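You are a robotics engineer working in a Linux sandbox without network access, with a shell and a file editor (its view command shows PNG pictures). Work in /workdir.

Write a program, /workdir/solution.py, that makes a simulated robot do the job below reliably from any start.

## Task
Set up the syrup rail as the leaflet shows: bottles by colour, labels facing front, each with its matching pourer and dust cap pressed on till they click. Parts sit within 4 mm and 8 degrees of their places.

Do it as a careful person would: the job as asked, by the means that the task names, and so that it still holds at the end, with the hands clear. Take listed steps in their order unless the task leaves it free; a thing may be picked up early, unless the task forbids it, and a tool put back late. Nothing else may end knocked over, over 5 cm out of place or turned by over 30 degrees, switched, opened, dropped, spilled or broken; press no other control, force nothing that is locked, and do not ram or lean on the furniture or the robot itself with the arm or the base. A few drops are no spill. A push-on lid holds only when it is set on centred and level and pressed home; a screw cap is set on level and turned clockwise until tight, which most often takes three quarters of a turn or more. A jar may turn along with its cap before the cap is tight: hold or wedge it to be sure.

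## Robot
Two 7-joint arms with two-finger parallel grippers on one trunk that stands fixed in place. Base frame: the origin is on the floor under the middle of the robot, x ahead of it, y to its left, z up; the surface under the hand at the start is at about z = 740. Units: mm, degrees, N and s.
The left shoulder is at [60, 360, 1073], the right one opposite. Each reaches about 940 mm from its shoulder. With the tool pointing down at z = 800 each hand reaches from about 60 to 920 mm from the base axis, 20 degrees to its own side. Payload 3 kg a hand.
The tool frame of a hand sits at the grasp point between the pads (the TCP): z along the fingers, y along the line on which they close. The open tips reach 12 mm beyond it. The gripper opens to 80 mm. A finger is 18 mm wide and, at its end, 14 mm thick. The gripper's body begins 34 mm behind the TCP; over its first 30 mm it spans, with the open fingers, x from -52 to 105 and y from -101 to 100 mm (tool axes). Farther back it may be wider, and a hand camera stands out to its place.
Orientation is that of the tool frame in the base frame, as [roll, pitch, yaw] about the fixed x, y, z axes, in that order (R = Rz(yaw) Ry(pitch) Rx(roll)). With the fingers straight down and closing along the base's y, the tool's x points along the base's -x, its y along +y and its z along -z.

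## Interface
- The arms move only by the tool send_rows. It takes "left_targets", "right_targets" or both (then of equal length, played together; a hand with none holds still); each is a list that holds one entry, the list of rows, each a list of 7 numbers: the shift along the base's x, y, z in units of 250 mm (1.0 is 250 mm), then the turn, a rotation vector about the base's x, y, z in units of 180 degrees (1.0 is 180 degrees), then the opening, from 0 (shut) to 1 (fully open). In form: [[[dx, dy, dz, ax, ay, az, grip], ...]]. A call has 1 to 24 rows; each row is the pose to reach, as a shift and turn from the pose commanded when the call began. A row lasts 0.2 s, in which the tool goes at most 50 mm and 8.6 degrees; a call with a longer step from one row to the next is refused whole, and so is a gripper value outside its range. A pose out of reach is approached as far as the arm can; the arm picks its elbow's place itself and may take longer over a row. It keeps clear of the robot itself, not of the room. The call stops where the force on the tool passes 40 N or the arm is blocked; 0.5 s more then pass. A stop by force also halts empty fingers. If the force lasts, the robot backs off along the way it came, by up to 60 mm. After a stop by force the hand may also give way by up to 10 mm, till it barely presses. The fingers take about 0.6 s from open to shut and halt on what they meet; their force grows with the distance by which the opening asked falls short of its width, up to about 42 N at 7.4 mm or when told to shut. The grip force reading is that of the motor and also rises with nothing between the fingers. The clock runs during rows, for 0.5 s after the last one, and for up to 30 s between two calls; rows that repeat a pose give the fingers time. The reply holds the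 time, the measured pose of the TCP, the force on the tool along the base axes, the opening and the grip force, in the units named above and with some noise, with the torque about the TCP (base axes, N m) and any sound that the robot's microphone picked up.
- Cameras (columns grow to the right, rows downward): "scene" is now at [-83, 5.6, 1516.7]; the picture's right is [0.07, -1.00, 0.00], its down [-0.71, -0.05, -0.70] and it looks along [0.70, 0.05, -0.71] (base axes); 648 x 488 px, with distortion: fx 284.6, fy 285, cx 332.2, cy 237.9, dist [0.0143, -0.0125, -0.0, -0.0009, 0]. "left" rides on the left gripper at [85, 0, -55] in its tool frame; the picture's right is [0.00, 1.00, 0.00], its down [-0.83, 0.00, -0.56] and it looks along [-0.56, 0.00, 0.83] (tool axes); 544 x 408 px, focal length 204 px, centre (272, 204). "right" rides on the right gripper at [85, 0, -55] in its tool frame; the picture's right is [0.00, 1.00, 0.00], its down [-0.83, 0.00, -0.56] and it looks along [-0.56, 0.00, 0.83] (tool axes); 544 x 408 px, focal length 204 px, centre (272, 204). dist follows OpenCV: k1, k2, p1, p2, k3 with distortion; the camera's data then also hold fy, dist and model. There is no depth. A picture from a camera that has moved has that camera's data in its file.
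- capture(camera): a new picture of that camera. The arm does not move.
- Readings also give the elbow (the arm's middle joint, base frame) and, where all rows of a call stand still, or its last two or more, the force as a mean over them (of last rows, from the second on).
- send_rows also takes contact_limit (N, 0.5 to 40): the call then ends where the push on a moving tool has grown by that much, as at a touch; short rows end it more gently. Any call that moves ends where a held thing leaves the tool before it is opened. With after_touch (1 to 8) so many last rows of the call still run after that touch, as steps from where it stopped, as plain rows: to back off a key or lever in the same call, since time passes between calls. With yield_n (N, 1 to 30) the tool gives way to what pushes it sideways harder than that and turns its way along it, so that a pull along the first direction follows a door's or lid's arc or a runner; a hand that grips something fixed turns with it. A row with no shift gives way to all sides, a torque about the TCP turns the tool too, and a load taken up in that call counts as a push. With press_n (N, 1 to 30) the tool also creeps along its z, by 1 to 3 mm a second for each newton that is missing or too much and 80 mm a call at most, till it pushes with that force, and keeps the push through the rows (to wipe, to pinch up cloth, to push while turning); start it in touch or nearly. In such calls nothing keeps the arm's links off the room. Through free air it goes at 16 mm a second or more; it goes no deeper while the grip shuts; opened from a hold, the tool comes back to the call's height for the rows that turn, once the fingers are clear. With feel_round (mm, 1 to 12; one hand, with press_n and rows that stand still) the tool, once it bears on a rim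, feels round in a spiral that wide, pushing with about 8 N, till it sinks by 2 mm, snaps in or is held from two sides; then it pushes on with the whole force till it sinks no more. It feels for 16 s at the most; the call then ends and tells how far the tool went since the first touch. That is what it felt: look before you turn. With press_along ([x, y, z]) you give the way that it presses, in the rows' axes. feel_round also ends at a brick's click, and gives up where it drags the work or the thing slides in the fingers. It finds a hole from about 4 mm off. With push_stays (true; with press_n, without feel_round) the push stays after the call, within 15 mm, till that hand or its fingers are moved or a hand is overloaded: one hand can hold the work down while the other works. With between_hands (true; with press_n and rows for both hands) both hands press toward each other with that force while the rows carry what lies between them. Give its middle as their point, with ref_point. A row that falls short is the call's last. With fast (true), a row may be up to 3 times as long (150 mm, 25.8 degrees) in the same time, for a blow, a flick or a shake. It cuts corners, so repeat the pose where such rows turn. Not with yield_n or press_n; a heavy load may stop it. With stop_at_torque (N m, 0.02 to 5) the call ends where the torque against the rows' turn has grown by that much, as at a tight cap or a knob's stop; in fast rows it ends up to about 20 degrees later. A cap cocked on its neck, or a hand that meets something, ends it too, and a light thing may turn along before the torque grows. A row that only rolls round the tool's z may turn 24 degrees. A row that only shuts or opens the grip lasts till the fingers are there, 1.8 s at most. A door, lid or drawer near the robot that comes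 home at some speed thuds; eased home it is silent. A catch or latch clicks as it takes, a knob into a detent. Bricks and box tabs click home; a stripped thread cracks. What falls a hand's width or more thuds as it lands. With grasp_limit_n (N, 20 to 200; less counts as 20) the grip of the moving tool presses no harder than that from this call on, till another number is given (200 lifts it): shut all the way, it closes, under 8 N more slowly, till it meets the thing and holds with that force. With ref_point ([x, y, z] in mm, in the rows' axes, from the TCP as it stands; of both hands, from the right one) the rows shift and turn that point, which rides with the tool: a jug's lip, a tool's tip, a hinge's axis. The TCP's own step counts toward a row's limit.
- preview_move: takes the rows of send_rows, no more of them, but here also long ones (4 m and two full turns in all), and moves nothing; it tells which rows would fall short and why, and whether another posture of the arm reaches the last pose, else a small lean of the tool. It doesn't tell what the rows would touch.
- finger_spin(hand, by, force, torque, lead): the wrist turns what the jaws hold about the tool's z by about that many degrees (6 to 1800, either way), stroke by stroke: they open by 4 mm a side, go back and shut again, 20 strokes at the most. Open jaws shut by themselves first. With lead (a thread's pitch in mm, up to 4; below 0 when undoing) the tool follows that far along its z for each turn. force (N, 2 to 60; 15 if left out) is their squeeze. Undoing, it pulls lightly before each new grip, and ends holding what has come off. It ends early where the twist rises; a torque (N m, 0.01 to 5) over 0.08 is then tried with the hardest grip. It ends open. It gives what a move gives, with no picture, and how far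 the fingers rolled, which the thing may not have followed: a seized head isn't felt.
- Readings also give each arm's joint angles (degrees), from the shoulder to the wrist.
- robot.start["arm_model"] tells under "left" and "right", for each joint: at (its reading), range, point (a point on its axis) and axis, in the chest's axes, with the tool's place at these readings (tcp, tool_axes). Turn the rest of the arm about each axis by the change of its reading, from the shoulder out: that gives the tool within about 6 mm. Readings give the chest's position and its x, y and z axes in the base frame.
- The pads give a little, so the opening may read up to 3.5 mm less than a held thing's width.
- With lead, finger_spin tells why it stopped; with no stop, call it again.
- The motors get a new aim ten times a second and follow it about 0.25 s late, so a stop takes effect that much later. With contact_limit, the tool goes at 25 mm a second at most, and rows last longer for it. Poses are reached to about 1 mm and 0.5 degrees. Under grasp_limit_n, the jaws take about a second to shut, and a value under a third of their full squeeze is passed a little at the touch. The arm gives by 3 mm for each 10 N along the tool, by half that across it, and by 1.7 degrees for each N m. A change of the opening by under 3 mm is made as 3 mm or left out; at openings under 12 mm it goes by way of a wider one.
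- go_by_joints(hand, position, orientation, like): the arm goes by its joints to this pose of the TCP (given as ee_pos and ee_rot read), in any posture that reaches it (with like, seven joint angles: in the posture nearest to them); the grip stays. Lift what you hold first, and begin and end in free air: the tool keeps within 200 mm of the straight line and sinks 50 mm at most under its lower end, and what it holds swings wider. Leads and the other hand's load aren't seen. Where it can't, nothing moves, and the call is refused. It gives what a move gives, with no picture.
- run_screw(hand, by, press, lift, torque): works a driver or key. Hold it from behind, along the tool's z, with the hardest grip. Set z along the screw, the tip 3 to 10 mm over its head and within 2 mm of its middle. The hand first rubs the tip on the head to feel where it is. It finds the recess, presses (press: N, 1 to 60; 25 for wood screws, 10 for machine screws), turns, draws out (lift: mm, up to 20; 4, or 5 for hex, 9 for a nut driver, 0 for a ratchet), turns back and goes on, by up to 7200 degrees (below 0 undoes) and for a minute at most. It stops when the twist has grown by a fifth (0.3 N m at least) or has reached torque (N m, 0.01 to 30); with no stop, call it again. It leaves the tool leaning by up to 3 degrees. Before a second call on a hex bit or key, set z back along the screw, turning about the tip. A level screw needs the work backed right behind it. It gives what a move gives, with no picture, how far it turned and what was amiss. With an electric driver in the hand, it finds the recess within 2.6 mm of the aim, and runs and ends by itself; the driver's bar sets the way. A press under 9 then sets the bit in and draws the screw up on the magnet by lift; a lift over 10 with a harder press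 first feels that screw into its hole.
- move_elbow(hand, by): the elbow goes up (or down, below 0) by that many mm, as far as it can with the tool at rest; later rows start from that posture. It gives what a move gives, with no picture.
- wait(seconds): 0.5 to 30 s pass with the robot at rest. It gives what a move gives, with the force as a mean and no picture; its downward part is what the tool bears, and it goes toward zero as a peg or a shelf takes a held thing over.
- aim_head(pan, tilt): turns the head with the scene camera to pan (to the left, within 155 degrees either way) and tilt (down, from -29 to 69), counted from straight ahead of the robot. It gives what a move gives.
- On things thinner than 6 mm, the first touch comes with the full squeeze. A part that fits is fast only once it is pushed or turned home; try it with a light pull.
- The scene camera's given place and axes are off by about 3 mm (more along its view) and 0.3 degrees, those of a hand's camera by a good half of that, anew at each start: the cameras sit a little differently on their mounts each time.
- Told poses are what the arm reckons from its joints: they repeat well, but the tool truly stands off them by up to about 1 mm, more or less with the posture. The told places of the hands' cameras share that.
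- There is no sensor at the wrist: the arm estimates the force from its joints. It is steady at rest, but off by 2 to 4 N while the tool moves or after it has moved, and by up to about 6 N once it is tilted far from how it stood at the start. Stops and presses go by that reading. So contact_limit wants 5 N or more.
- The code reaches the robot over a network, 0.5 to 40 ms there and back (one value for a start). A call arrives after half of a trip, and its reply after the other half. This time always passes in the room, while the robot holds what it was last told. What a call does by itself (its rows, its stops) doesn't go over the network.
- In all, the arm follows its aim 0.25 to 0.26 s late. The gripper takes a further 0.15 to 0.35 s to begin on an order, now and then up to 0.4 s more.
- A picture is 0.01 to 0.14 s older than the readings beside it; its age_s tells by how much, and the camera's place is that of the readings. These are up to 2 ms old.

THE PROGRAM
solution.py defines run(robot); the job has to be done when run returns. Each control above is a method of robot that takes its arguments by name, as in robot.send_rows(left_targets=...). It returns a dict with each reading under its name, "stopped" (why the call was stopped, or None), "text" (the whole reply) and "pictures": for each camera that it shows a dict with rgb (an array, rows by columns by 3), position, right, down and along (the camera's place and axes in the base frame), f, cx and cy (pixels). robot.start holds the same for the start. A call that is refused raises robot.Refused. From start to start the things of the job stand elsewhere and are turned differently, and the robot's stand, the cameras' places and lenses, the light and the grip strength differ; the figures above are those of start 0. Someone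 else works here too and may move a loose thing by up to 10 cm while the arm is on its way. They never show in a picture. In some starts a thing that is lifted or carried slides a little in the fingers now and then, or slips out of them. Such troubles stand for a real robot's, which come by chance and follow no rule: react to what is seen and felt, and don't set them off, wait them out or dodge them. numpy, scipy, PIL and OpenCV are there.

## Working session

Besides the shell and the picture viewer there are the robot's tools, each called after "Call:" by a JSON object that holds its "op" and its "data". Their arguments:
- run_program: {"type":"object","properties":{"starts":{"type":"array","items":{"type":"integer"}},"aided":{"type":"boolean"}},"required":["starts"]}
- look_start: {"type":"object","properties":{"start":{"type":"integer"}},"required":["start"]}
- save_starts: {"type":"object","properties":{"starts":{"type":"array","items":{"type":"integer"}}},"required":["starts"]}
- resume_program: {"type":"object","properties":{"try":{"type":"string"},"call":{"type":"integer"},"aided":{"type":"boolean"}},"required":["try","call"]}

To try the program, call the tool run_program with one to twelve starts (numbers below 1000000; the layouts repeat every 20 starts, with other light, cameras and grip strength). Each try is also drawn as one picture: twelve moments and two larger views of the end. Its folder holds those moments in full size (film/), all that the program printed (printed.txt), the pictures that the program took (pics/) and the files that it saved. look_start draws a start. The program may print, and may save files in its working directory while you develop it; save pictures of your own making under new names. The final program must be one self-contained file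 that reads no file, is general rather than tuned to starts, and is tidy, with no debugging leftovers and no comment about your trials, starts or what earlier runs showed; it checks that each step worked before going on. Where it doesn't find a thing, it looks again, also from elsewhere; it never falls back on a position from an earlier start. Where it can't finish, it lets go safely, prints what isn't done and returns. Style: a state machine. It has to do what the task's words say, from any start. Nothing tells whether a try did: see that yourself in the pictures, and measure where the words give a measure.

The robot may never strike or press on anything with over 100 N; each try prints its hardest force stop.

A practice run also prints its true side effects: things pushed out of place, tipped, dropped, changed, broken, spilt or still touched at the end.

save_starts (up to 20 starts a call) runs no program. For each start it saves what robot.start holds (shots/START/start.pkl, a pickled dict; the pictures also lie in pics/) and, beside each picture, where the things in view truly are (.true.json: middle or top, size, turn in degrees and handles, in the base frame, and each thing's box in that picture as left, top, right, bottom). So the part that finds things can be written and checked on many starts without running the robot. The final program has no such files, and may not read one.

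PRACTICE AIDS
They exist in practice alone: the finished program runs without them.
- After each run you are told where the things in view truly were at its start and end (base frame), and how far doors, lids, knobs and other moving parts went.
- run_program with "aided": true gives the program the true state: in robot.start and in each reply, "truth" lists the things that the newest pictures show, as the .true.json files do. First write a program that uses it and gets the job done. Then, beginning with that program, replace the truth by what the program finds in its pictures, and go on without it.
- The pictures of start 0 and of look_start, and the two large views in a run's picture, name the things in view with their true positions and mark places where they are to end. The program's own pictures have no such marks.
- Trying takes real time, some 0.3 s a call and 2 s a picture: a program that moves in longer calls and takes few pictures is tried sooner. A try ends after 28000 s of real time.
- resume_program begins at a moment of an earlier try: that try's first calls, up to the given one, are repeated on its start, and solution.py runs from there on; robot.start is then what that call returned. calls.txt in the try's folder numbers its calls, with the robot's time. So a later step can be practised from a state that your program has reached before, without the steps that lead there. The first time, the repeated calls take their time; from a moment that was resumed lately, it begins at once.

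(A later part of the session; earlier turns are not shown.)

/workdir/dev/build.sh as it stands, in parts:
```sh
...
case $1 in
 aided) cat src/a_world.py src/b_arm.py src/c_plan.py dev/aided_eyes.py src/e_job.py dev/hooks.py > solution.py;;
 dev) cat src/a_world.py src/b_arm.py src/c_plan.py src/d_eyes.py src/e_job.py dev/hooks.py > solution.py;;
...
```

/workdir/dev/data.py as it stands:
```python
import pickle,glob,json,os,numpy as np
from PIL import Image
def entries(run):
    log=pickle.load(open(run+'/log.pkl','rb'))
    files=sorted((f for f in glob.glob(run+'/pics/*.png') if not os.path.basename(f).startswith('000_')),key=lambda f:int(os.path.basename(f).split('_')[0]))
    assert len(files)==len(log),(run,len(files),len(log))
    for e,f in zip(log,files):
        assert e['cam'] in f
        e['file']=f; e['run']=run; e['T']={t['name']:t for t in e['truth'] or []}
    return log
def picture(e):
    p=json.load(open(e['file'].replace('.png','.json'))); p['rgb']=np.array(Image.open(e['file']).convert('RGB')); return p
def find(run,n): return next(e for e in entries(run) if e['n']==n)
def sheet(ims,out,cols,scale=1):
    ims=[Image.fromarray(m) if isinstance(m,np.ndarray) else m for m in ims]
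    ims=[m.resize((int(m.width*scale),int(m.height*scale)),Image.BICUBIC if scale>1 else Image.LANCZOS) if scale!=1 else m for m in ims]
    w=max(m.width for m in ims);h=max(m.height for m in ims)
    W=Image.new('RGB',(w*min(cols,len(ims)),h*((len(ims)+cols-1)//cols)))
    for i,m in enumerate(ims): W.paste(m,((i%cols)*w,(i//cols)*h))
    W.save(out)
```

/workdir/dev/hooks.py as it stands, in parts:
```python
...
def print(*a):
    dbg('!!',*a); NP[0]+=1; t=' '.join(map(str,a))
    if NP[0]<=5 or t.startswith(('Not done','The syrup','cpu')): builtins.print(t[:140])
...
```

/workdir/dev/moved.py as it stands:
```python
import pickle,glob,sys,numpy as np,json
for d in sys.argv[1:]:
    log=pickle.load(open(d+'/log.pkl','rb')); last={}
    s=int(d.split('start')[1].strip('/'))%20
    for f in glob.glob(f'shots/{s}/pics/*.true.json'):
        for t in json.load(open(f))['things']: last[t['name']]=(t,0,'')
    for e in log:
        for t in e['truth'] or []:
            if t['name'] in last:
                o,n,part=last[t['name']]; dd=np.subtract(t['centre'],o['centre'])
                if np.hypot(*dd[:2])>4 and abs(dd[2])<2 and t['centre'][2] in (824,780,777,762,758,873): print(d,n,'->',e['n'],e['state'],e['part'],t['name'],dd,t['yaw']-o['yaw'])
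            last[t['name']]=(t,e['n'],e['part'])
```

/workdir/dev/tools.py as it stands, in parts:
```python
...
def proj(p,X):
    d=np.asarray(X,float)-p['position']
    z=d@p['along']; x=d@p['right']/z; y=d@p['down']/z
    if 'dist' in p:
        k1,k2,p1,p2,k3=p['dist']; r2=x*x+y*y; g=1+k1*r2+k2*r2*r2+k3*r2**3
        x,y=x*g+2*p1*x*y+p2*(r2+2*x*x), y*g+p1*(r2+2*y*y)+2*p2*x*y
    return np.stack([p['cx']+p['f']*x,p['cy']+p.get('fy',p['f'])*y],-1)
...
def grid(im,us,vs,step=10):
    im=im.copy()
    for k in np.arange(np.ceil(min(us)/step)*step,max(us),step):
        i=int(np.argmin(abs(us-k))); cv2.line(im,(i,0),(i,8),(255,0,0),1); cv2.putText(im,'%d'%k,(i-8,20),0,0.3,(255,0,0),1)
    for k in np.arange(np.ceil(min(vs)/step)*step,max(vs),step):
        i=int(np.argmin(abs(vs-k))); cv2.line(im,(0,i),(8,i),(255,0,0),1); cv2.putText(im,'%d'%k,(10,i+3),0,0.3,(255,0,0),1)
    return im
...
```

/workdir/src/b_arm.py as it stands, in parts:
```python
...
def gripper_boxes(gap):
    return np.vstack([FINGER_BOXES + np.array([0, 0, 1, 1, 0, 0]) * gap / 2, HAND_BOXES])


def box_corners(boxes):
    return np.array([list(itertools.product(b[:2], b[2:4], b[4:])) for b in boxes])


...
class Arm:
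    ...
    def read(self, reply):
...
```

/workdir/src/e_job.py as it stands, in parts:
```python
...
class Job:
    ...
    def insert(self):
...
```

Call:
{"op": "run_program", "data": {"starts": [23,28,30,14,15,16,17,18,19,21], "aided": true}}

```text
start 23: the program ran to its end; ended at 563 s after 398 calls; force stops 0; side effects: none; picture: runs/013_start23/film.png
truly, at the start (base frame, mm): syrup rail middle [726.0, 141.0, 762.0], turned 94.0 degrees; small grenadine bottle middle [569.0, 266.0, 824.0], turned -36.0 degrees; small mint bottle middle [617.0, 389.0, 824.0], turned -141.0 degrees; small banana bottle middle [732.0, 388.0, 824.0], turned -56.0 degrees; small curacao bottle middle [444.0, 279.0, 824.0], turned -129.0 degrees; small violet bottle middle [526.0, 492.0, 824.0], turned -64.0 degrees; red pourer middle [697.0, -135.0, 780.0], turned -83.0 degrees; red dust cap middle [601.0, -209.0, 777.0], turned -83.0 degrees; green pourer middle [542.0, -154.0, 780.0], turned -83.0 degrees; green dust cap middle [756.0, -190.0, 777.0], turned -83.0 degrees; yellow pourer middle [749.0, -129.0, 780.0], turned -83.0 degrees; yellow dust cap middle [549.0, -215.0, 777.0], turned -83.0 degrees; blue pourer middle [594.0, -148.0, 780.0], turned -83.0 degrees; blue dust cap middle [653.0, -203.0, 777.0], turned -83.0 degrees; purple pourer middle [645.0, -141.0, 780.0], turned -83.0 degrees; purple dust cap middle [704.0, -197.0, 777.0], turned -83.0 degrees
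truly, at the end (base frame, mm): syrup rail middle [726.0, 141.0, 762.0], turned 94.0 degrees; small grenadine bottle middle [736.0, 0.0, 830.0], turned 94.0 degrees; small mint bottle middle [733.0, 71.0, 830.0], turned 93.0 degrees; small banana bottle middle [728.0, 141.0, 830.0], turned 95.0 degrees; small curacao bottle middle [723.0, 210.0, 830.0], turned 94.0 degrees; small violet bottle middle [717.0, 280.0, 830.0], turned 94.0 degrees; red pourer middle [736.0, 0.0, 930.0], turned -64.0 degrees; red dust cap middle [736.0, 0.0, 960.0], turned -63.0 degrees; green pourer middle [733.0, 71.0, 930.0], turned -95.0 degrees; green dust cap middle [733.0, 71.0, 960.0], turned 116.0 degrees; yellow pourer middle [728.0, 141.0, 930.0], turned 132.0 degrees; yellow dust cap middle [728.0, 141.0, 960.0], turned -48.0 degrees; blue pourer middle [723.0, 210.0, 930.0], turned -92.0 degrees; blue dust cap middle [723.0, 210.0, 960.0], turned 114.0 degrees; purple pourer middle [717.0, 280.0, 930.0], turned -79.0 degrees; purple dust cap middle [717.0, 280.0, 960.0], turned 162.0 degrees
The syrup rail is set up.
cpu 21 s, 91 pictures

start 28: the program ran to its end; ended at 537 s after 394 calls; force stops 0; side effects: none; picture: runs/013_start28/film.png
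truly, at the start (base frame, mm): syrup rail middle [757.0, 42.0, 762.0], turned -83.0 degrees; small grenadine bottle middle [570.0, 181.0, 824.0], turned -62.0 degrees; small mint bottle middle [755.0, 404.0, 824.0], turned -130.0 degrees; small banana bottle middle [848.0, 306.0, 824.0], turned -55.0 degrees; small curacao bottle middle [612.0, 285.0, 824.0], turned 109.0 degrees; small violet bottle middle [669.0, 432.0, 824.0], turned -79.0 degrees; red pourer middle [700.0, -233.0, 780.0], turned -104.0 degrees; red dust cap middle [584.0, -268.0, 777.0], turned -104.0 degrees; green pourer middle [549.0, -195.0, 780.0], turned -104.0 degrees; green dust cap middle [735.0, -306.0, 777.0], turned -104.0 degrees; yellow pourer middle [750.0, -246.0, 780.0], turned -104.0 degrees; yellow dust cap middle [534.0, -255.0, 777.0], turned -104.0 degrees; blue pourer middle [599.0, -208.0, 780.0], turned -104.0 degrees; blue dust cap middle [634.0, -281.0, 777.0], turned -104.0 degrees; purple pourer middle [650.0, -220.0, 780.0], turned -104.0 degrees; purple dust cap middle [685.0, -293.0, 777.0], turned -104.0 degrees
truly, at the end (base frame, mm): syrup rail middle [757.0, 42.0, 762.0], turned -83.0 degrees; small grenadine bottle middle [742.0, 182.0, 830.0], turned -83.0 degrees; small mint bottle middle [750.0, 112.0, 830.0], turned -83.0 degrees; small banana bottle middle [757.0, 42.0, 830.0], turned -83.0 degrees; small curacao bottle middle [767.0, -27.0, 830.0], turned -83.0 degrees; small violet bottle middle [775.0, -96.0, 830.0], turned -83.0 degrees; red pourer middle [742.0, 182.0, 930.0], turned -172.0 degrees; red dust cap middle [742.0, 182.0, 960.0], turned 63.0 degrees; green pourer middle [750.0, 112.0, 930.0], turned -97.0 degrees; green dust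 cap middle [750.0, 112.0, 960.0], turned 69.0 degrees; yellow pourer middle [757.0, 42.0, 930.0], turned 69.0 degrees; yellow dust cap middle [757.0, 42.0, 960.0], turned 70.0 degrees; blue pourer middle [767.0, -27.0, 930.0], turned -97.0 degrees; blue dust cap middle [767.0, -27.0, 960.0], turned -92.0 degrees; purple pourer middle [775.0, -96.0, 930.0], turned -68.0 degrees; purple dust cap middle [775.0, -96.0, 960.0], turned -87.0 degrees
The syrup rail is set up.
cpu 22 s, 91 pictures

start 30: the program ran to its end; ended at 527 s after 389 calls; force stops 0; side effects: none; picture: runs/013_start30/film.png
truly, at the start (base frame, mm): syrup rail middle [708.0, 101.0, 762.0], turned -89.0 degrees; small grenadine bottle middle [694.0, 332.0, 824.0], turned -67.0 degrees; small mint bottle middle [765.0, 475.0, 824.0], turned -101.0 degrees; small banana bottle middle [839.0, 332.0, 824.0], turned -160.0 degrees; small curacao bottle middle [601.0, 341.0, 824.0], turned -83.0 degrees; small violet bottle middle [623.0, 449.0, 824.0], turned -80.0 degrees; red pourer middle [699.0, -203.0, 780.0], turned -112.0 degrees; red dust cap middle [579.0, -222.0, 777.0], turned -112.0 degrees; green pourer middle [554.0, -145.0, 780.0], turned -112.0 degrees; green dust cap middle [724.0, -280.0, 777.0], turned -112.0 degrees; yellow pourer middle [747.0, -222.0, 780.0], turned -112.0 degrees; yellow dust cap middle [531.0, -202.0, 777.0], turned -112.0 degrees; blue pourer middle [602.0, -164.0, 780.0], turned -112.0 degrees; blue dust cap middle [627.0, -241.0, 777.0], turned -112.0 degrees; purple pourer middle [650.0, -183.0, 780.0], turned -112.0 degrees; purple dust cap middle [676.0, -260.0, 777.0], turned -112.0 degrees
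truly, at the end (base frame, mm): syrup rail middle [708.0, 101.0, 762.0], turned -89.0 degrees; small grenadine bottle middle [706.0, 242.0, 830.0], turned -89.0 degrees; small mint bottle middle [708.0, 171.0, 830.0], turned -90.0 degrees; small banana bottle middle [709.0, 102.0, 830.0], turned -89.0 degrees; small curacao bottle middle [710.0, 31.0, 830.0], turned -88.0 degrees; small violet bottle middle [712.0, -38.0, 830.0], turned -90.0 degrees; red pourer middle [706.0, 242.0, 930.0], turned 114.0 degrees; red dust cap middle [706.0, 242.0, 960.0], turned -81.0 degrees; green pourer middle [708.0, 171.0, 930.0], turned -96.0 degrees; green dust cap middle [708.0, 171.0, 960.0], turned 84.0 degrees; yellow pourer middle [709.0, 102.0, 930.0], turned 54.0 degrees; yellow dust cap middle [709.0, 102.0, 960.0], turned -96.0 degrees; blue pourer middle [710.0, 31.0, 930.0], turned -96.0 degrees; blue dust cap middle [710.0, 31.0, 960.0], turned -94.0 degrees; purple pourer middle [712.0, -38.0, 930.0], turned -81.0 degrees; purple dust cap middle [712.0, -38.0, 960.0], turned -94.0 degrees
The syrup rail is set up.
cpu 26 s, 91 pictures

start 14: the program ran to its end; ended at 522 s after 381 calls; force stops 0; side effects: none; picture: runs/013_start14/film.png
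truly, at the start (base frame, mm): syrup rail middle [709.0, 25.0, 762.0], turned -98.0 degrees; small grenadine bottle middle [591.0, 196.0, 824.0], turned -43.0 degrees; small mint bottle middle [836.0, 421.0, 824.0], turned -136.0 degrees; small banana bottle middle [834.0, 213.0, 824.0], turned -110.0 degrees; small curacao bottle middle [466.0, 229.0, 824.0], turned -154.0 degrees; small violet bottle middle [619.0, 308.0, 824.0], turned -58.0 degrees; red pourer middle [745.0, -228.0, 780.0], turned -80.0 degrees; red dust cap middle [654.0, -308.0, 777.0], turned -80.0 degrees; green pourer middle [591.0, -256.0, 780.0], turned -80.0 degrees; green dust cap middle [807.0, -280.0, 777.0], turned -80.0 degrees; yellow pourer middle [796.0, -219.0, 780.0], turned -80.0 degrees; yellow dust cap middle [602.0, -317.0, 777.0], turned -80.0 degrees; blue pourer middle [643.0, -247.0, 780.0], turned -80.0 degrees; blue dust cap middle [705.0, -298.0, 777.0], turned -80.0 degrees; purple pourer middle [694.0, -237.0, 780.0], turned -80.0 degrees; purple dust cap middle [756.0, -289.0, 777.0], turned -80.0 degrees
truly, at the end (base frame, mm): syrup rail middle [709.0, 25.0, 762.0], turned -98.0 degrees; small grenadine bottle middle [729.0, 164.0, 830.0], turned -98.0 degrees; small mint bottle middle [719.0, 96.0, 830.0], turned -99.0 degrees; small banana bottle middle [710.0, 26.0, 830.0], turned -97.0 degrees; small curacao bottle middle [700.0, -43.0, 830.0], turned -98.0 degrees; small violet bottle middle [690.0, -114.0, 830.0], turned -98.0 degrees; red pourer middle [729.0, 164.0, 930.0], turned 123.0 degrees; red dust cap middle [729.0, 164.0, 960.0], turned 139.0 degrees; green pourer middle [719.0, 96.0, 930.0], turned 76.0 degrees; green dust cap middle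 [719.0, 96.0, 960.0], turned -48.0 degrees; yellow pourer middle [710.0, 26.0, 930.0], turned -57.0 degrees; yellow dust cap middle [710.0, 26.0, 960.0], turned -43.0 degrees; blue pourer middle [700.0, -43.0, 930.0], turned -58.0 degrees; blue dust cap middle [700.0, -43.0, 960.0], turned -57.0 degrees; purple pourer middle [690.0, -114.0, 930.0], turned -88.0 degrees; purple dust cap middle [690.0, -114.0, 960.0], turned -57.0 degrees
The syrup rail is set up.
cpu 28 s, 91 pictures

start 15: the program ran to its end; ended at 553 s after 394 calls; force stops 0; side effects: none; picture: runs/013_start15/film.png
truly, at the start (base frame, mm): syrup rail middle [703.0, 141.0, 762.0], turned 96.0 degrees; small grenadine bottle middle [589.0, 276.0, 824.0], turned -68.0 degrees; small mint bottle middle [767.0, 509.0, 824.0], turned -126.0 degrees; small banana bottle middle [655.0, 401.0, 824.0], turned -48.0 degrees; small curacao bottle middle [570.0, 373.0, 824.0], turned -112.0 degrees; small violet bottle middle [632.0, 503.0, 824.0], turned -25.0 degrees; red pourer middle [699.0, -158.0, 780.0], turned -109.0 degrees; red dust cap middle [580.0, -182.0, 777.0], turned -109.0 degrees; green pourer middle [551.0, -107.0, 780.0], turned -109.0 degrees; green dust cap middle [727.0, -233.0, 777.0], turned -109.0 degrees; yellow pourer middle [748.0, -175.0, 780.0], turned -109.0 degrees; yellow dust cap middle [531.0, -165.0, 777.0], turned -109.0 degrees; blue pourer middle [600.0, -124.0, 780.0], turned -109.0 degrees; blue dust cap middle [629.0, -199.0, 777.0], turned -109.0 degrees; purple pourer middle [649.0, -141.0, 780.0], turned -109.0 degrees; purple dust cap middle [678.0, -216.0, 777.0], turned -109.0 degrees
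truly, at the end (base frame, mm): syrup rail middle [703.0, 141.0, 762.0], turned 96.0 degrees; small grenadine bottle middle [720.0, 3.0, 830.0], turned 97.0 degrees; small mint bottle middle [711.0, 72.0, 830.0], turned 97.0 degrees; small banana bottle middle [704.0, 143.0, 830.0], turned 95.0 degrees; small curacao bottle middle [696.0, 211.0, 830.0], turned 96.0 degrees; small violet bottle middle [689.0, 281.0, 830.0], turned 96.0 degrees; red pourer middle [720.0, 3.0, 930.0], turned -88.0 degrees; red dust cap middle [720.0, 3.0, 960.0], turned -90.0 degrees; green pourer middle [711.0, 72.0, 930.0], turned -88.0 degrees; green dust cap middle [711.0, 72.0, 960.0], turned -86.0 degrees; yellow pourer middle [704.0, 143.0, 930.0], turned 77.0 degrees; yellow dust cap middle [704.0, 143.0, 960.0], turned -91.0 degrees; blue pourer middle [696.0, 211.0, 930.0], turned -104.0 degrees; blue dust cap middle [696.0, 211.0, 960.0], turned 79.0 degrees; purple pourer middle [689.0, 281.0, 930.0], turned -102.0 degrees; purple dust cap middle [689.0, 281.0, 960.0], turned 93.0 degrees
INHAND green pourer shift(tool) [-0.5  0.2  2.7] tilt 0 dyaw 161.2
The syrup rail is set up.
cpu 22 s, 91 pictures

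start 16: the program ran to its end; ended at 519 s after 404 calls; force stops 0; side effects: none; picture: runs/013_start16/film.png
truly, at the start (base frame, mm): syrup rail middle [745.0, 167.0, 762.0], turned 2.0 degrees; small grenadine bottle middle [557.0, 275.0, 824.0], turned -62.0 degrees; small mint bottle middle [682.0, 487.0, 824.0], turned -113.0 degrees; small banana bottle middle [758.0, 311.0, 824.0], turned -92.0 degrees; small curacao bottle middle [418.0, 324.0, 824.0], turned 131.0 degrees; small violet bottle middle [559.0, 370.0, 824.0], turned 49.0 degrees; red pourer middle [605.0, -90.0, 780.0], turned -82.0 degrees; red dust cap middle [510.0, -166.0, 777.0], turned -82.0 degrees; green pourer middle [450.0, -111.0, 780.0], turned -82.0 degrees; green dust cap middle [665.0, -145.0, 777.0], turned -82.0 degrees; yellow pourer middle [656.0, -83.0, 780.0], turned -82.0 degrees; yellow dust cap middle [459.0, -173.0, 777.0], turned -82.0 degrees; blue pourer middle [502.0, -104.0, 780.0], turned -82.0 degrees; blue dust cap middle [562.0, -159.0, 777.0], turned -82.0 degrees; purple pourer middle [553.0, -97.0, 780.0], turned -82.0 degrees; purple dust cap middle [613.0, -152.0, 777.0], turned -82.0 degrees
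truly, at the end (base frame, mm): syrup rail middle [745.0, 167.0, 762.0], turned 2.0 degrees; small grenadine bottle middle [605.0, 162.0, 830.0], turned 2.0 degrees; small mint bottle middle [676.0, 164.0, 830.0], turned 2.0 degrees; small banana bottle middle [746.0, 168.0, 830.0], turned 2.0 degrees; small curacao bottle middle [816.0, 170.0, 830.0], turned 2.0 degrees; small violet bottle middle [886.0, 171.0, 830.0], turned 3.0 degrees; red pourer middle [605.0, 162.0, 930.0], turned -51.0 degrees; red dust cap middle [605.0, 162.0, 960.0], turned -49.0 degrees; green pourer middle [676.0, 164.0, 930.0], turned -50.0 degrees; green dust cap middle [676.0, 164.0, 960.0], turned -67.0 degrees; yellow pourer middle [746.0, 168.0, 930.0], turned -65.0 degrees; yellow dust cap middle [746.0, 168.0, 960.0], turned -67.0 degrees; blue pourer middle [816.0, 170.0, 930.0], turned -65.0 degrees; blue dust cap middle [816.0, 170.0, 960.0], turned -69.0 degrees; purple pourer middle [886.0, 171.0, 930.0], turned 115.0 degrees; purple dust cap middle [886.0, 171.0, 960.0], turned -126.0 degrees
grasp, red bottle: the left arm was stopped: stopped in row 5 (left hand): the held thing left the tool; the commanded pose is now the measu
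INHAND purple cap shift(tool) [0.4 0.2 0.6] tilt 2 dyaw -173.1
The syrup rail is set up.
cpu 21 s, 97 pictures

start 17: the program ran to its end; ended at 539 s after 392 calls; force stops 0; side effects: none; picture: runs/013_start17/film.png
truly, at the start (base frame, mm): syrup rail middle [715.0, 209.0, 762.0], turned 27.0 degrees; small grenadine bottle middle [740.0, 400.0, 824.0], turned -65.0 degrees; small mint bottle middle [867.0, 502.0, 824.0], turned -151.0 degrees; small banana bottle middle [824.0, 401.0, 824.0], turned -76.0 degrees; small curacao bottle middle [631.0, 391.0, 824.0], turned -94.0 degrees; small violet bottle middle [643.0, 479.0, 824.0], turned 178.0 degrees; red pourer middle [661.0, -101.0, 780.0], turned -78.0 degrees; red dust cap middle [572.0, -184.0, 777.0], turned -78.0 degrees; green pourer middle [508.0, -134.0, 780.0], turned -78.0 degrees; green dust cap middle [725.0, -151.0, 777.0], turned -78.0 degrees; yellow pourer middle [712.0, -91.0, 780.0], turned -78.0 degrees; yellow dust cap middle [521.0, -194.0, 777.0], turned -78.0 degrees; blue pourer middle [559.0, -123.0, 780.0], turned -78.0 degrees; blue dust cap middle [623.0, -173.0, 777.0], turned -78.0 degrees; purple pourer middle [610.0, -112.0, 780.0], turned -78.0 degrees; purple dust cap middle [674.0, -162.0, 777.0], turned -78.0 degrees
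truly, at the end (base frame, mm): syrup rail middle [715.0, 209.0, 762.0], turned 27.0 degrees; small grenadine bottle middle [592.0, 146.0, 830.0], turned 27.0 degrees; small mint bottle middle [655.0, 177.0, 830.0], turned 27.0 degrees; small banana bottle middle [716.0, 208.0, 830.0], turned 27.0 degrees; small curacao bottle middle [780.0, 241.0, 830.0], turned 27.0 degrees; small violet bottle middle [842.0, 272.0, 830.0], turned 27.0 degrees; red pourer middle [592.0, 146.0, 930.0], turned -51.0 degrees; red dust cap middle [592.0, 146.0, 960.0], turned -51.0 degrees; green pourer middle [655.0, 177.0, 930.0], turned -51.0 degrees; green dust cap middle [655.0, 177.0, 960.0], turned 88.0 degrees; yellow pourer middle [716.0, 208.0, 930.0], turned -66.0 degrees; yellow dust cap middle [716.0, 208.0, 960.0], turned -67.0 degrees; blue pourer middle [780.0, 241.0, 930.0], turned -51.0 degrees; blue dust cap middle [780.0, 241.0, 960.0], turned -51.0 degrees; purple pourer middle [842.0, 272.0, 930.0], turned -52.0 degrees; purple dust cap middle [842.0, 272.0, 960.0], turned -9.0 degrees
The syrup rail is set up.
cpu 23 s, 92 pictures

start 18: the program ran to its end; ended at 502 s after 381 calls; force stops 0; side effects: none; picture: runs/013_start18/film.png
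truly, at the start (base frame, mm): syrup rail middle [678.0, 61.0, 762.0], turned -164.0 degrees; small grenadine bottle middle [651.0, 259.0, 824.0], turned 171.0 degrees; small mint bottle middle [757.0, 344.0, 824.0], turned -117.0 degrees; small banana bottle middle [844.0, 235.0, 824.0], turned -64.0 degrees; small curacao bottle middle [425.0, 129.0, 824.0], turned -141.0 degrees; small violet bottle middle [547.0, 258.0, 824.0], turned -97.0 degrees; red pourer middle [628.0, -160.0, 780.0], turned -71.0 degrees; red dust cap middle [550.0, -252.0, 777.0], turned -71.0 degrees; green pourer middle [480.0, -210.0, 780.0], turned -71.0 degrees; green dust cap middle [697.0, -202.0, 777.0], turned -71.0 degrees; yellow pourer middle [678.0, -143.0, 780.0], turned -71.0 degrees; yellow dust cap middle [500.0, -268.0, 777.0], turned -71.0 degrees; blue pourer middle [530.0, -193.0, 780.0], turned -71.0 degrees; blue dust cap middle [599.0, -235.0, 777.0], turned -71.0 degrees; purple pourer middle [579.0, -176.0, 780.0], turned -71.0 degrees; purple dust cap middle [648.0, -219.0, 777.0], turned -71.0 degrees
truly, at the end (base frame, mm): syrup rail middle [678.0, 61.0, 762.0], turned -164.0 degrees; small grenadine bottle middle [815.0, 99.0, 830.0], turned -164.0 degrees; small mint bottle middle [746.0, 81.0, 830.0], turned -164.0 degrees; small banana bottle middle [677.0, 61.0, 830.0], turned -164.0 degrees; small curacao bottle middle [611.0, 43.0, 830.0], turned -164.0 degrees; small violet bottle middle [544.0, 22.0, 830.0], turned -164.0 degrees; red pourer middle [815.0, 99.0, 930.0], turned -41.0 degrees; red dust cap middle [815.0, 99.0, 960.0], turned -53.0 degrees; green pourer middle [746.0, 81.0, 930.0], turned -85.0 degrees; green dust cap middle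 [746.0, 81.0, 960.0], turned 126.0 degrees; yellow pourer middle [677.0, 61.0, 930.0], turned -55.0 degrees; yellow dust cap middle [677.0, 61.0, 960.0], turned -55.0 degrees; blue pourer middle [611.0, 43.0, 930.0], turned -55.0 degrees; blue dust cap middle [611.0, 43.0, 960.0], turned -54.0 degrees; purple pourer middle [544.0, 22.0, 930.0], turned -55.0 degrees; purple dust cap middle [544.0, 22.0, 960.0], turned -54.0 degrees
The syrup rail is set up.
cpu 20 s, 91 pictures

start 19: the program ran to its end; ended at 542 s after 395 calls; force stops 0; side effects: none; picture: runs/013_start19/film.png
truly, at the start (base frame, mm): syrup rail middle [690.0, 50.0, 762.0], turned -95.0 degrees; small grenadine bottle middle [626.0, 298.0, 824.0], turned -76.0 degrees; small mint bottle middle [751.0, 413.0, 824.0], turned -93.0 degrees; small banana bottle middle [854.0, 181.0, 824.0], turned -105.0 degrees; small curacao bottle middle [500.0, 163.0, 824.0], turned -89.0 degrees; small violet bottle middle [482.0, 332.0, 824.0], turned -42.0 degrees; red pourer middle [704.0, -244.0, 780.0], turned -91.0 degrees; red dust cap middle [599.0, -305.0, 777.0], turned -91.0 degrees; green pourer middle [548.0, -242.0, 780.0], turned -91.0 degrees; green dust cap middle [755.0, -307.0, 777.0], turned -91.0 degrees; yellow pourer middle [756.0, -245.0, 780.0], turned -91.0 degrees; yellow dust cap middle [547.0, -304.0, 777.0], turned -91.0 degrees; blue pourer middle [600.0, -243.0, 780.0], turned -91.0 degrees; blue dust cap middle [651.0, -305.0, 777.0], turned -91.0 degrees; purple pourer middle [652.0, -243.0, 780.0], turned -91.0 degrees; purple dust cap middle [703.0, -306.0, 777.0], turned -91.0 degrees
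truly, at the end (base frame, mm): syrup rail middle [690.0, 50.0, 762.0], turned -95.0 degrees; small grenadine bottle middle [704.0, 191.0, 830.0], turned -95.0 degrees; small mint bottle middle [697.0, 119.0, 830.0], turned -95.0 degrees; small banana bottle middle [692.0, 52.0, 830.0], turned -96.0 degrees; small curacao bottle middle [686.0, -18.0, 830.0], turned -96.0 degrees; small violet bottle middle [679.0, -88.0, 830.0], turned -95.0 degrees; red pourer middle [704.0, 191.0, 930.0], turned 129.0 degrees; red dust cap middle [704.0, 191.0, 960.0], turned 129.0 degrees; green pourer middle [697.0, 119.0, 930.0], turned -96.0 degrees; green dust cap middle [697.0, 119.0, 960.0], turned 99.0 degrees; yellow pourer middle [692.0, 52.0, 930.0], turned -66.0 degrees; yellow dust cap middle [692.0, 52.0, 960.0], turned -51.0 degrees; blue pourer middle [686.0, -18.0, 930.0], turned -81.0 degrees; blue dust cap middle [686.0, -18.0, 960.0], turned -67.0 degrees; purple pourer middle [679.0, -88.0, 930.0], turned -66.0 degrees; purple dust cap middle [679.0, -88.0, 960.0], turned -66.0 degrees
The syrup rail is set up.
cpu 28 s, 91 pictures

start 21: the program ran to its end; ended at 577 s after 433 calls; force stops 0; side effects: none; picture: runs/013_start21/film.png
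truly, at the start (base frame, mm): syrup rail middle [766.0, 12.0, 762.0], turned -159.0 degrees; small grenadine bottle middle [697.0, 159.0, 824.0], turned -84.0 degrees; small mint bottle middle [851.0, 327.0, 824.0], turned -130.0 degrees; small banana bottle middle [770.0, 290.0, 824.0], turned -176.0 degrees; small curacao bottle middle [515.0, 132.0, 824.0], turned -127.0 degrees; small violet bottle middle [618.0, 293.0, 824.0], turned -36.0 degrees; red pourer middle [805.0, -239.0, 780.0], turned -113.0 degrees; red dust cap middle [685.0, -255.0, 777.0], turned -113.0 degrees; green pourer middle [661.0, -178.0, 780.0], turned -113.0 degrees; green dust cap middle [828.0, -316.0, 777.0], turned -113.0 degrees; yellow pourer middle [853.0, -259.0, 780.0], turned -113.0 degrees; yellow dust cap middle [637.0, -235.0, 777.0], turned -113.0 degrees; blue pourer middle [709.0, -198.0, 780.0], turned -113.0 degrees; blue dust cap middle [733.0, -276.0, 777.0], turned -113.0 degrees; purple pourer middle [757.0, -218.0, 780.0], turned -113.0 degrees; purple dust cap middle [781.0, -296.0, 777.0], turned -113.0 degrees
truly, at the end (base frame, mm): syrup rail middle [766.0, 12.0, 762.0], turned -159.0 degrees; small grenadine bottle middle [898.0, 62.0, 830.0], turned -159.0 degrees; small mint bottle middle [833.0, 37.0, 830.0], turned -158.0 degrees; small banana bottle middle [768.0, 12.0, 830.0], turned -158.0 degrees; small curacao bottle middle [702.0, -13.0, 830.0], turned -159.0 degrees; small violet bottle middle [636.0, -37.0, 830.0], turned -159.0 degrees; red pourer middle [898.0, 62.0, 930.0], turned 178.0 degrees; red dust cap middle [898.0, 62.0, 960.0], turned 133.0 degrees; green pourer middle [833.0, 37.0, 930.0], turned -137.0 degrees; green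 dust cap middle [833.0, 37.0, 960.0], turned -31.0 degrees; yellow pourer middle [768.0, 12.0, 930.0], turned -92.0 degrees; yellow dust cap middle [768.0, 12.0, 960.0], turned 64.0 degrees; blue pourer middle [702.0, -13.0, 930.0], turned -107.0 degrees; blue dust cap middle [702.0, -13.0, 960.0], turned -92.0 degrees; purple pourer middle [636.0, -37.0, 930.0], turned -96.0 degrees; purple dust cap middle [636.0, -37.0, 960.0], turned -77.0 degrees
INHAND red bottle shift(tool) [-1.4  0.2  4.9] tilt 0 dyaw 2.8
INHAND purple pourer shift(tool) [0.8 0.3 4. ] tilt 1 dyaw 153.0
The syrup rail is set up.
cpu 24 s, 102 pictures
```

```bash
cd /workdir; python3 dev/moved.py runs/013_*; grep -B1 -h ' move ' runs/013_start23/debug.txt | cut -c1-210 | head -12; grep -c 'fall short' runs/013_*/debug.txt | tr '\n' ' '; python3 - <<'E'
import sys; sys.path.insert(0,'dev')
from data import *
ims=[]
for r in sorted(glob.glob('runs/013_*'))+['runs/011_start2','runs/012_start9']:
    L=entries(r)
    ims+=[picture(L[0])['rgb'][::-1,::-1],picture(L[1])['rgb'][::-1,::-1]]
sheet(ims,'v/m1.png',4,0.75)
E
```

```text
runs/013_start16 141 -> 147 recover red bottle small grenadine bottle [-2. -4.  0.] 2.0
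    #16 send l [ 590.1 -187.9  930.8] q [ 67  54 -35  65  29  69  48] F [ 0.9  0.8 -0.3] gap 80.1
    #17 move l [ 591.2 -187.9  930.8] q [51 48 -8 66  6 66 58] F [ 0.4  0.6 -1.7] gap 80.1 left hand out of reach, approached as far as the arm can: row 1
--
    #34 send l [735.1   1.1 957.9] q [ 42  49 -22  63  18  70  69] F [-1.3  1.7 -6.4] gap 26.7
    #35 move l [735.7   2.2 957.6] q [ 34  48 -10  64   8  69  74] F [-0.4  1.4 -4.3] gap 26.7 left hand out of reach, approached as far as the arm can: row 1
--
    #61 send l [731.5  70.2 957.2] q [  8  41  21  78 -16  64 -85] F [-0.2  1.  -5.4] gap 26.4
    #62 move l [731.2  70.3 957.1] q [  8  41  21  78 -16  64 -85] F [-0.4  1.3 -5.1] gap 26.4 left hand out of reach, approached as far as the arm can: row 1
--
    #97 send l [739.8 193.6 973.5] q [ -6  34  24  87 -15  62 -83] F [-1.  -0.7 -2.2] gap 53.7
    #98 move l [740.2 193.2 973.7] q [  4  32  12  87  -7  61 -88] F [-0.4  1.9 -0.9] gap 53.7 left hand out of reach, approached as far as the arm can: row 1
--
runs/013_start14/debug.txt:0 runs/013_start15/debug.txt:0 runs/013_start16/debug.txt:0 runs/013_start17/debug.txt:0 runs/013_start18/debug.txt:0 runs/013_start19/debug.txt:0 runs/013_start21/debug.txt:0 runs/013_start23/debug.txt:0 runs/013_start28/debug.txt:0 runs/013_start30/debug.txt:0 
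```

View /workdir/v/m1.png

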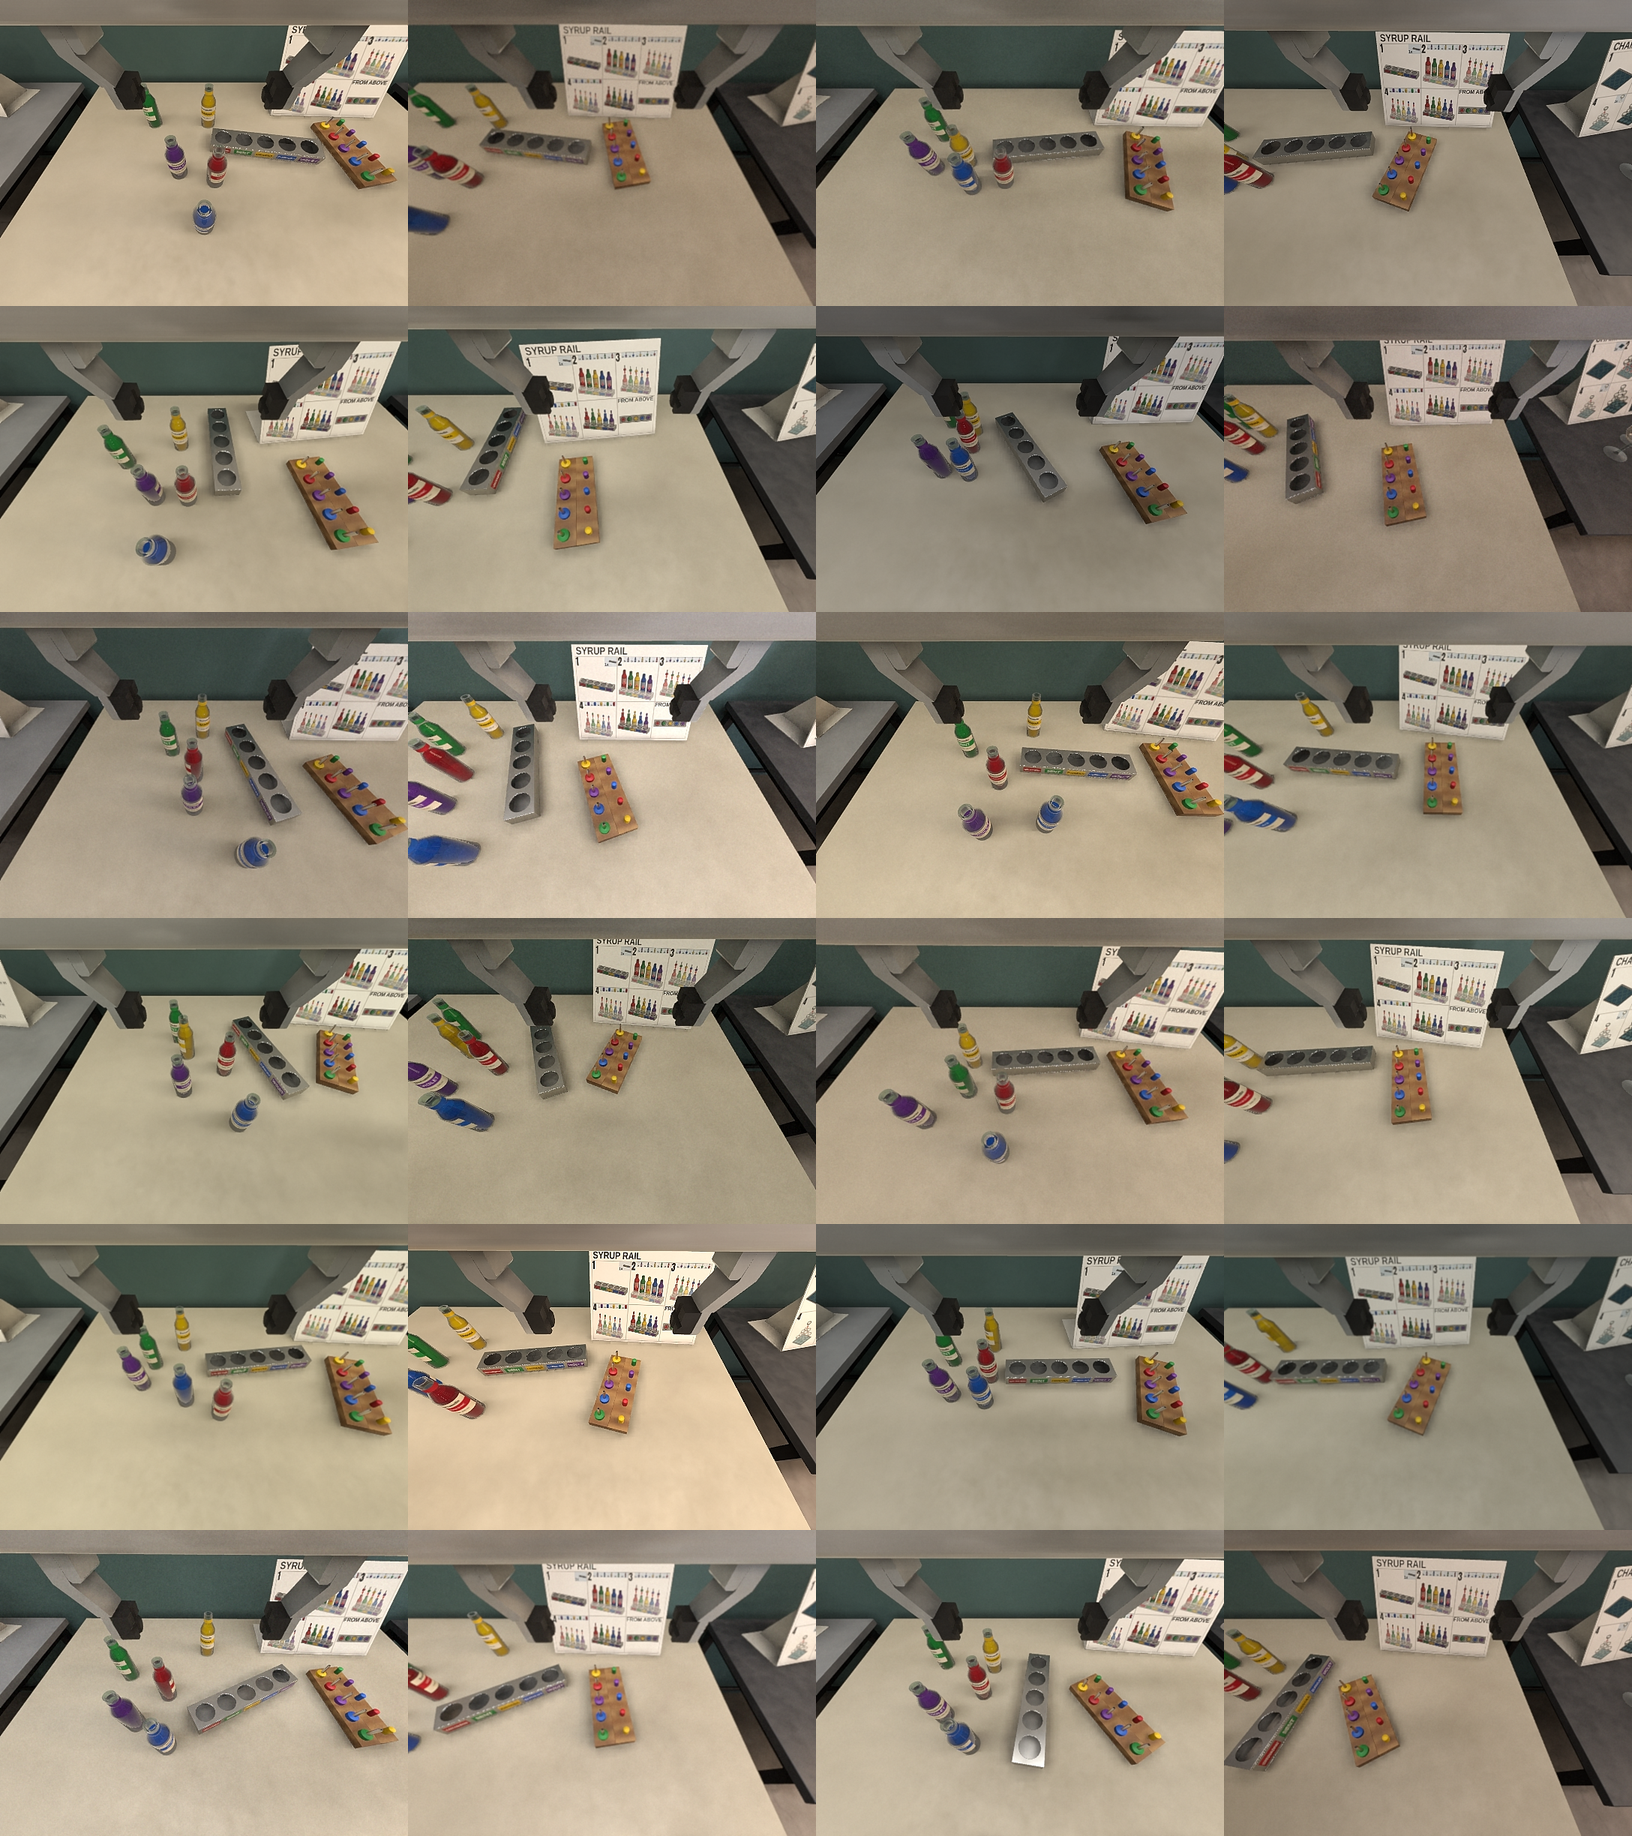

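```bash
cd /workdir; cat > /tmp/t.py <<'E'
import sys; sys.path.insert(0,'dev')
from data import *
from tools import proj
exec(open('src/a_world.py').read()+open('src/b_arm.py').read())
def P(e):
    p=picture(e); return {k:(np.array(v) if isinstance(v,list) else v) for k,v in p.items()}
L=entries('runs/013_start19'); ims=[]
pick=[L[2]]+[next(e for e in L if lo<e['arm']['gap']<hi and e['state']==st) for lo,hi,st in ((50,58,'approach'),(25,30,'approach'),(5,12,'carry')) if True] if False else None
L=[e for e in L if e['arm']]
pick=[L[2]]+[next(e for e in L if lo<e['arm']['gap']<hi and e['state']==st) for lo,hi,st in ((50,58,'approach'),(25,30,'approach'),(5,12,'carry'))]
for e in pick:
    p=P(e); a=e['arm']; K=4
    im=cv2.resize(p['rgb'],None,fx=K,fy=K,interpolation=cv2.INTER_CUBIC)
    im=(255*(im/255.)**0.6).astype(np.uint8)
    B=gripper_boxes(a['gap'])[:4]
    for c in box_corners(B):
        for s in (1,-1):
            uv=proj(p,(c*[1,s,1])@a['axes'].T+a['place'])*K
            cv2.polylines(im,[cv2.convexHull(uv.astype(np.int32))],True,(255,0,0),1)
    ims.append(im[::-1,::-1][10*K:170*K,60*K:280*K])
sheet(ims,'v/m1.png',2)
E
python3 /tmp/t.py
cat > /tmp/t2.py <<'E'
import sys; sys.path.insert(0,'dev')
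from data import *
from tools import proj
exec(open('src/a_world.py').read()+open('src/b_arm.py').read())
import matplotlib; matplotlib.use('Agg'); import matplotlib.pyplot as plt
fig,ax=plt.subplots(1,2,figsize=(17,7)); H=np.zeros((180,64)); H2=np.zeros((180,64))
for r in sorted(glob.glob('runs/01[123]_*')):
    L=entries(r); white={}
    for e in L[:3]+L[3::4]:
        im=picture(e)['rgb'].astype(np.float32)
        if e['cam'] not in white:
            white[e['cam']]=np.median(im[20:120,150:400].reshape(-1,3),0) if e['cam']!='scene' else np.median(im[290:330,220:440].reshape(-1,3),0)
        w=white[e['cam']]; im=cv2.GaussianBlur(im/w,(0,0),0.8); hsv=cv2.cvtColor(im,cv2.COLOR_RGB2HSV).reshape(-1,3)
        k=hsv[:,2]>0.15
        H+=np.histogram2d(hsv[k,0],hsv[k,1],bins=(180,64),range=((0,360),(0,1)))[0]
        k=hsv[:,1]>0.4
        H2+=np.histogram2d(hsv[k,0],hsv[k,2],bins=(180,64),range=((0,360),(0,1.6)))[0]
    print(r[5:],{k:v.astype(int).tolist() for k,v in white.items()})
ax[0].imshow(np.log10(H.T+1),origin='lower',extent=(0,360,0,1),aspect='auto',cmap='turbo',vmin=1.5,vmax=6); ax[1].imshow(np.log10(H2.T+1),origin='lower',extent=(0,360,0,1.6),aspect='auto',cmap='turbo',vmin=1.5,vmax=6)
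for a in ax: a.set_xticks(range(0,361,20)); a.grid(alpha=.3)
plt.tight_layout(); plt.savefig('v/m2.png',dpi=90)
E
python3 /tmp/t2.py | tail -8
```

```text
Traceback (most recent call last):
  File "/tmp/t2.py", line 5, in <module>
    import matplotlib; matplotlib.use('Agg'); import matplotlib.pyplot as plt
    ^^^^^^^^^^^^^^^^^
ModuleNotFoundError: No module named 'matplotlib'
```

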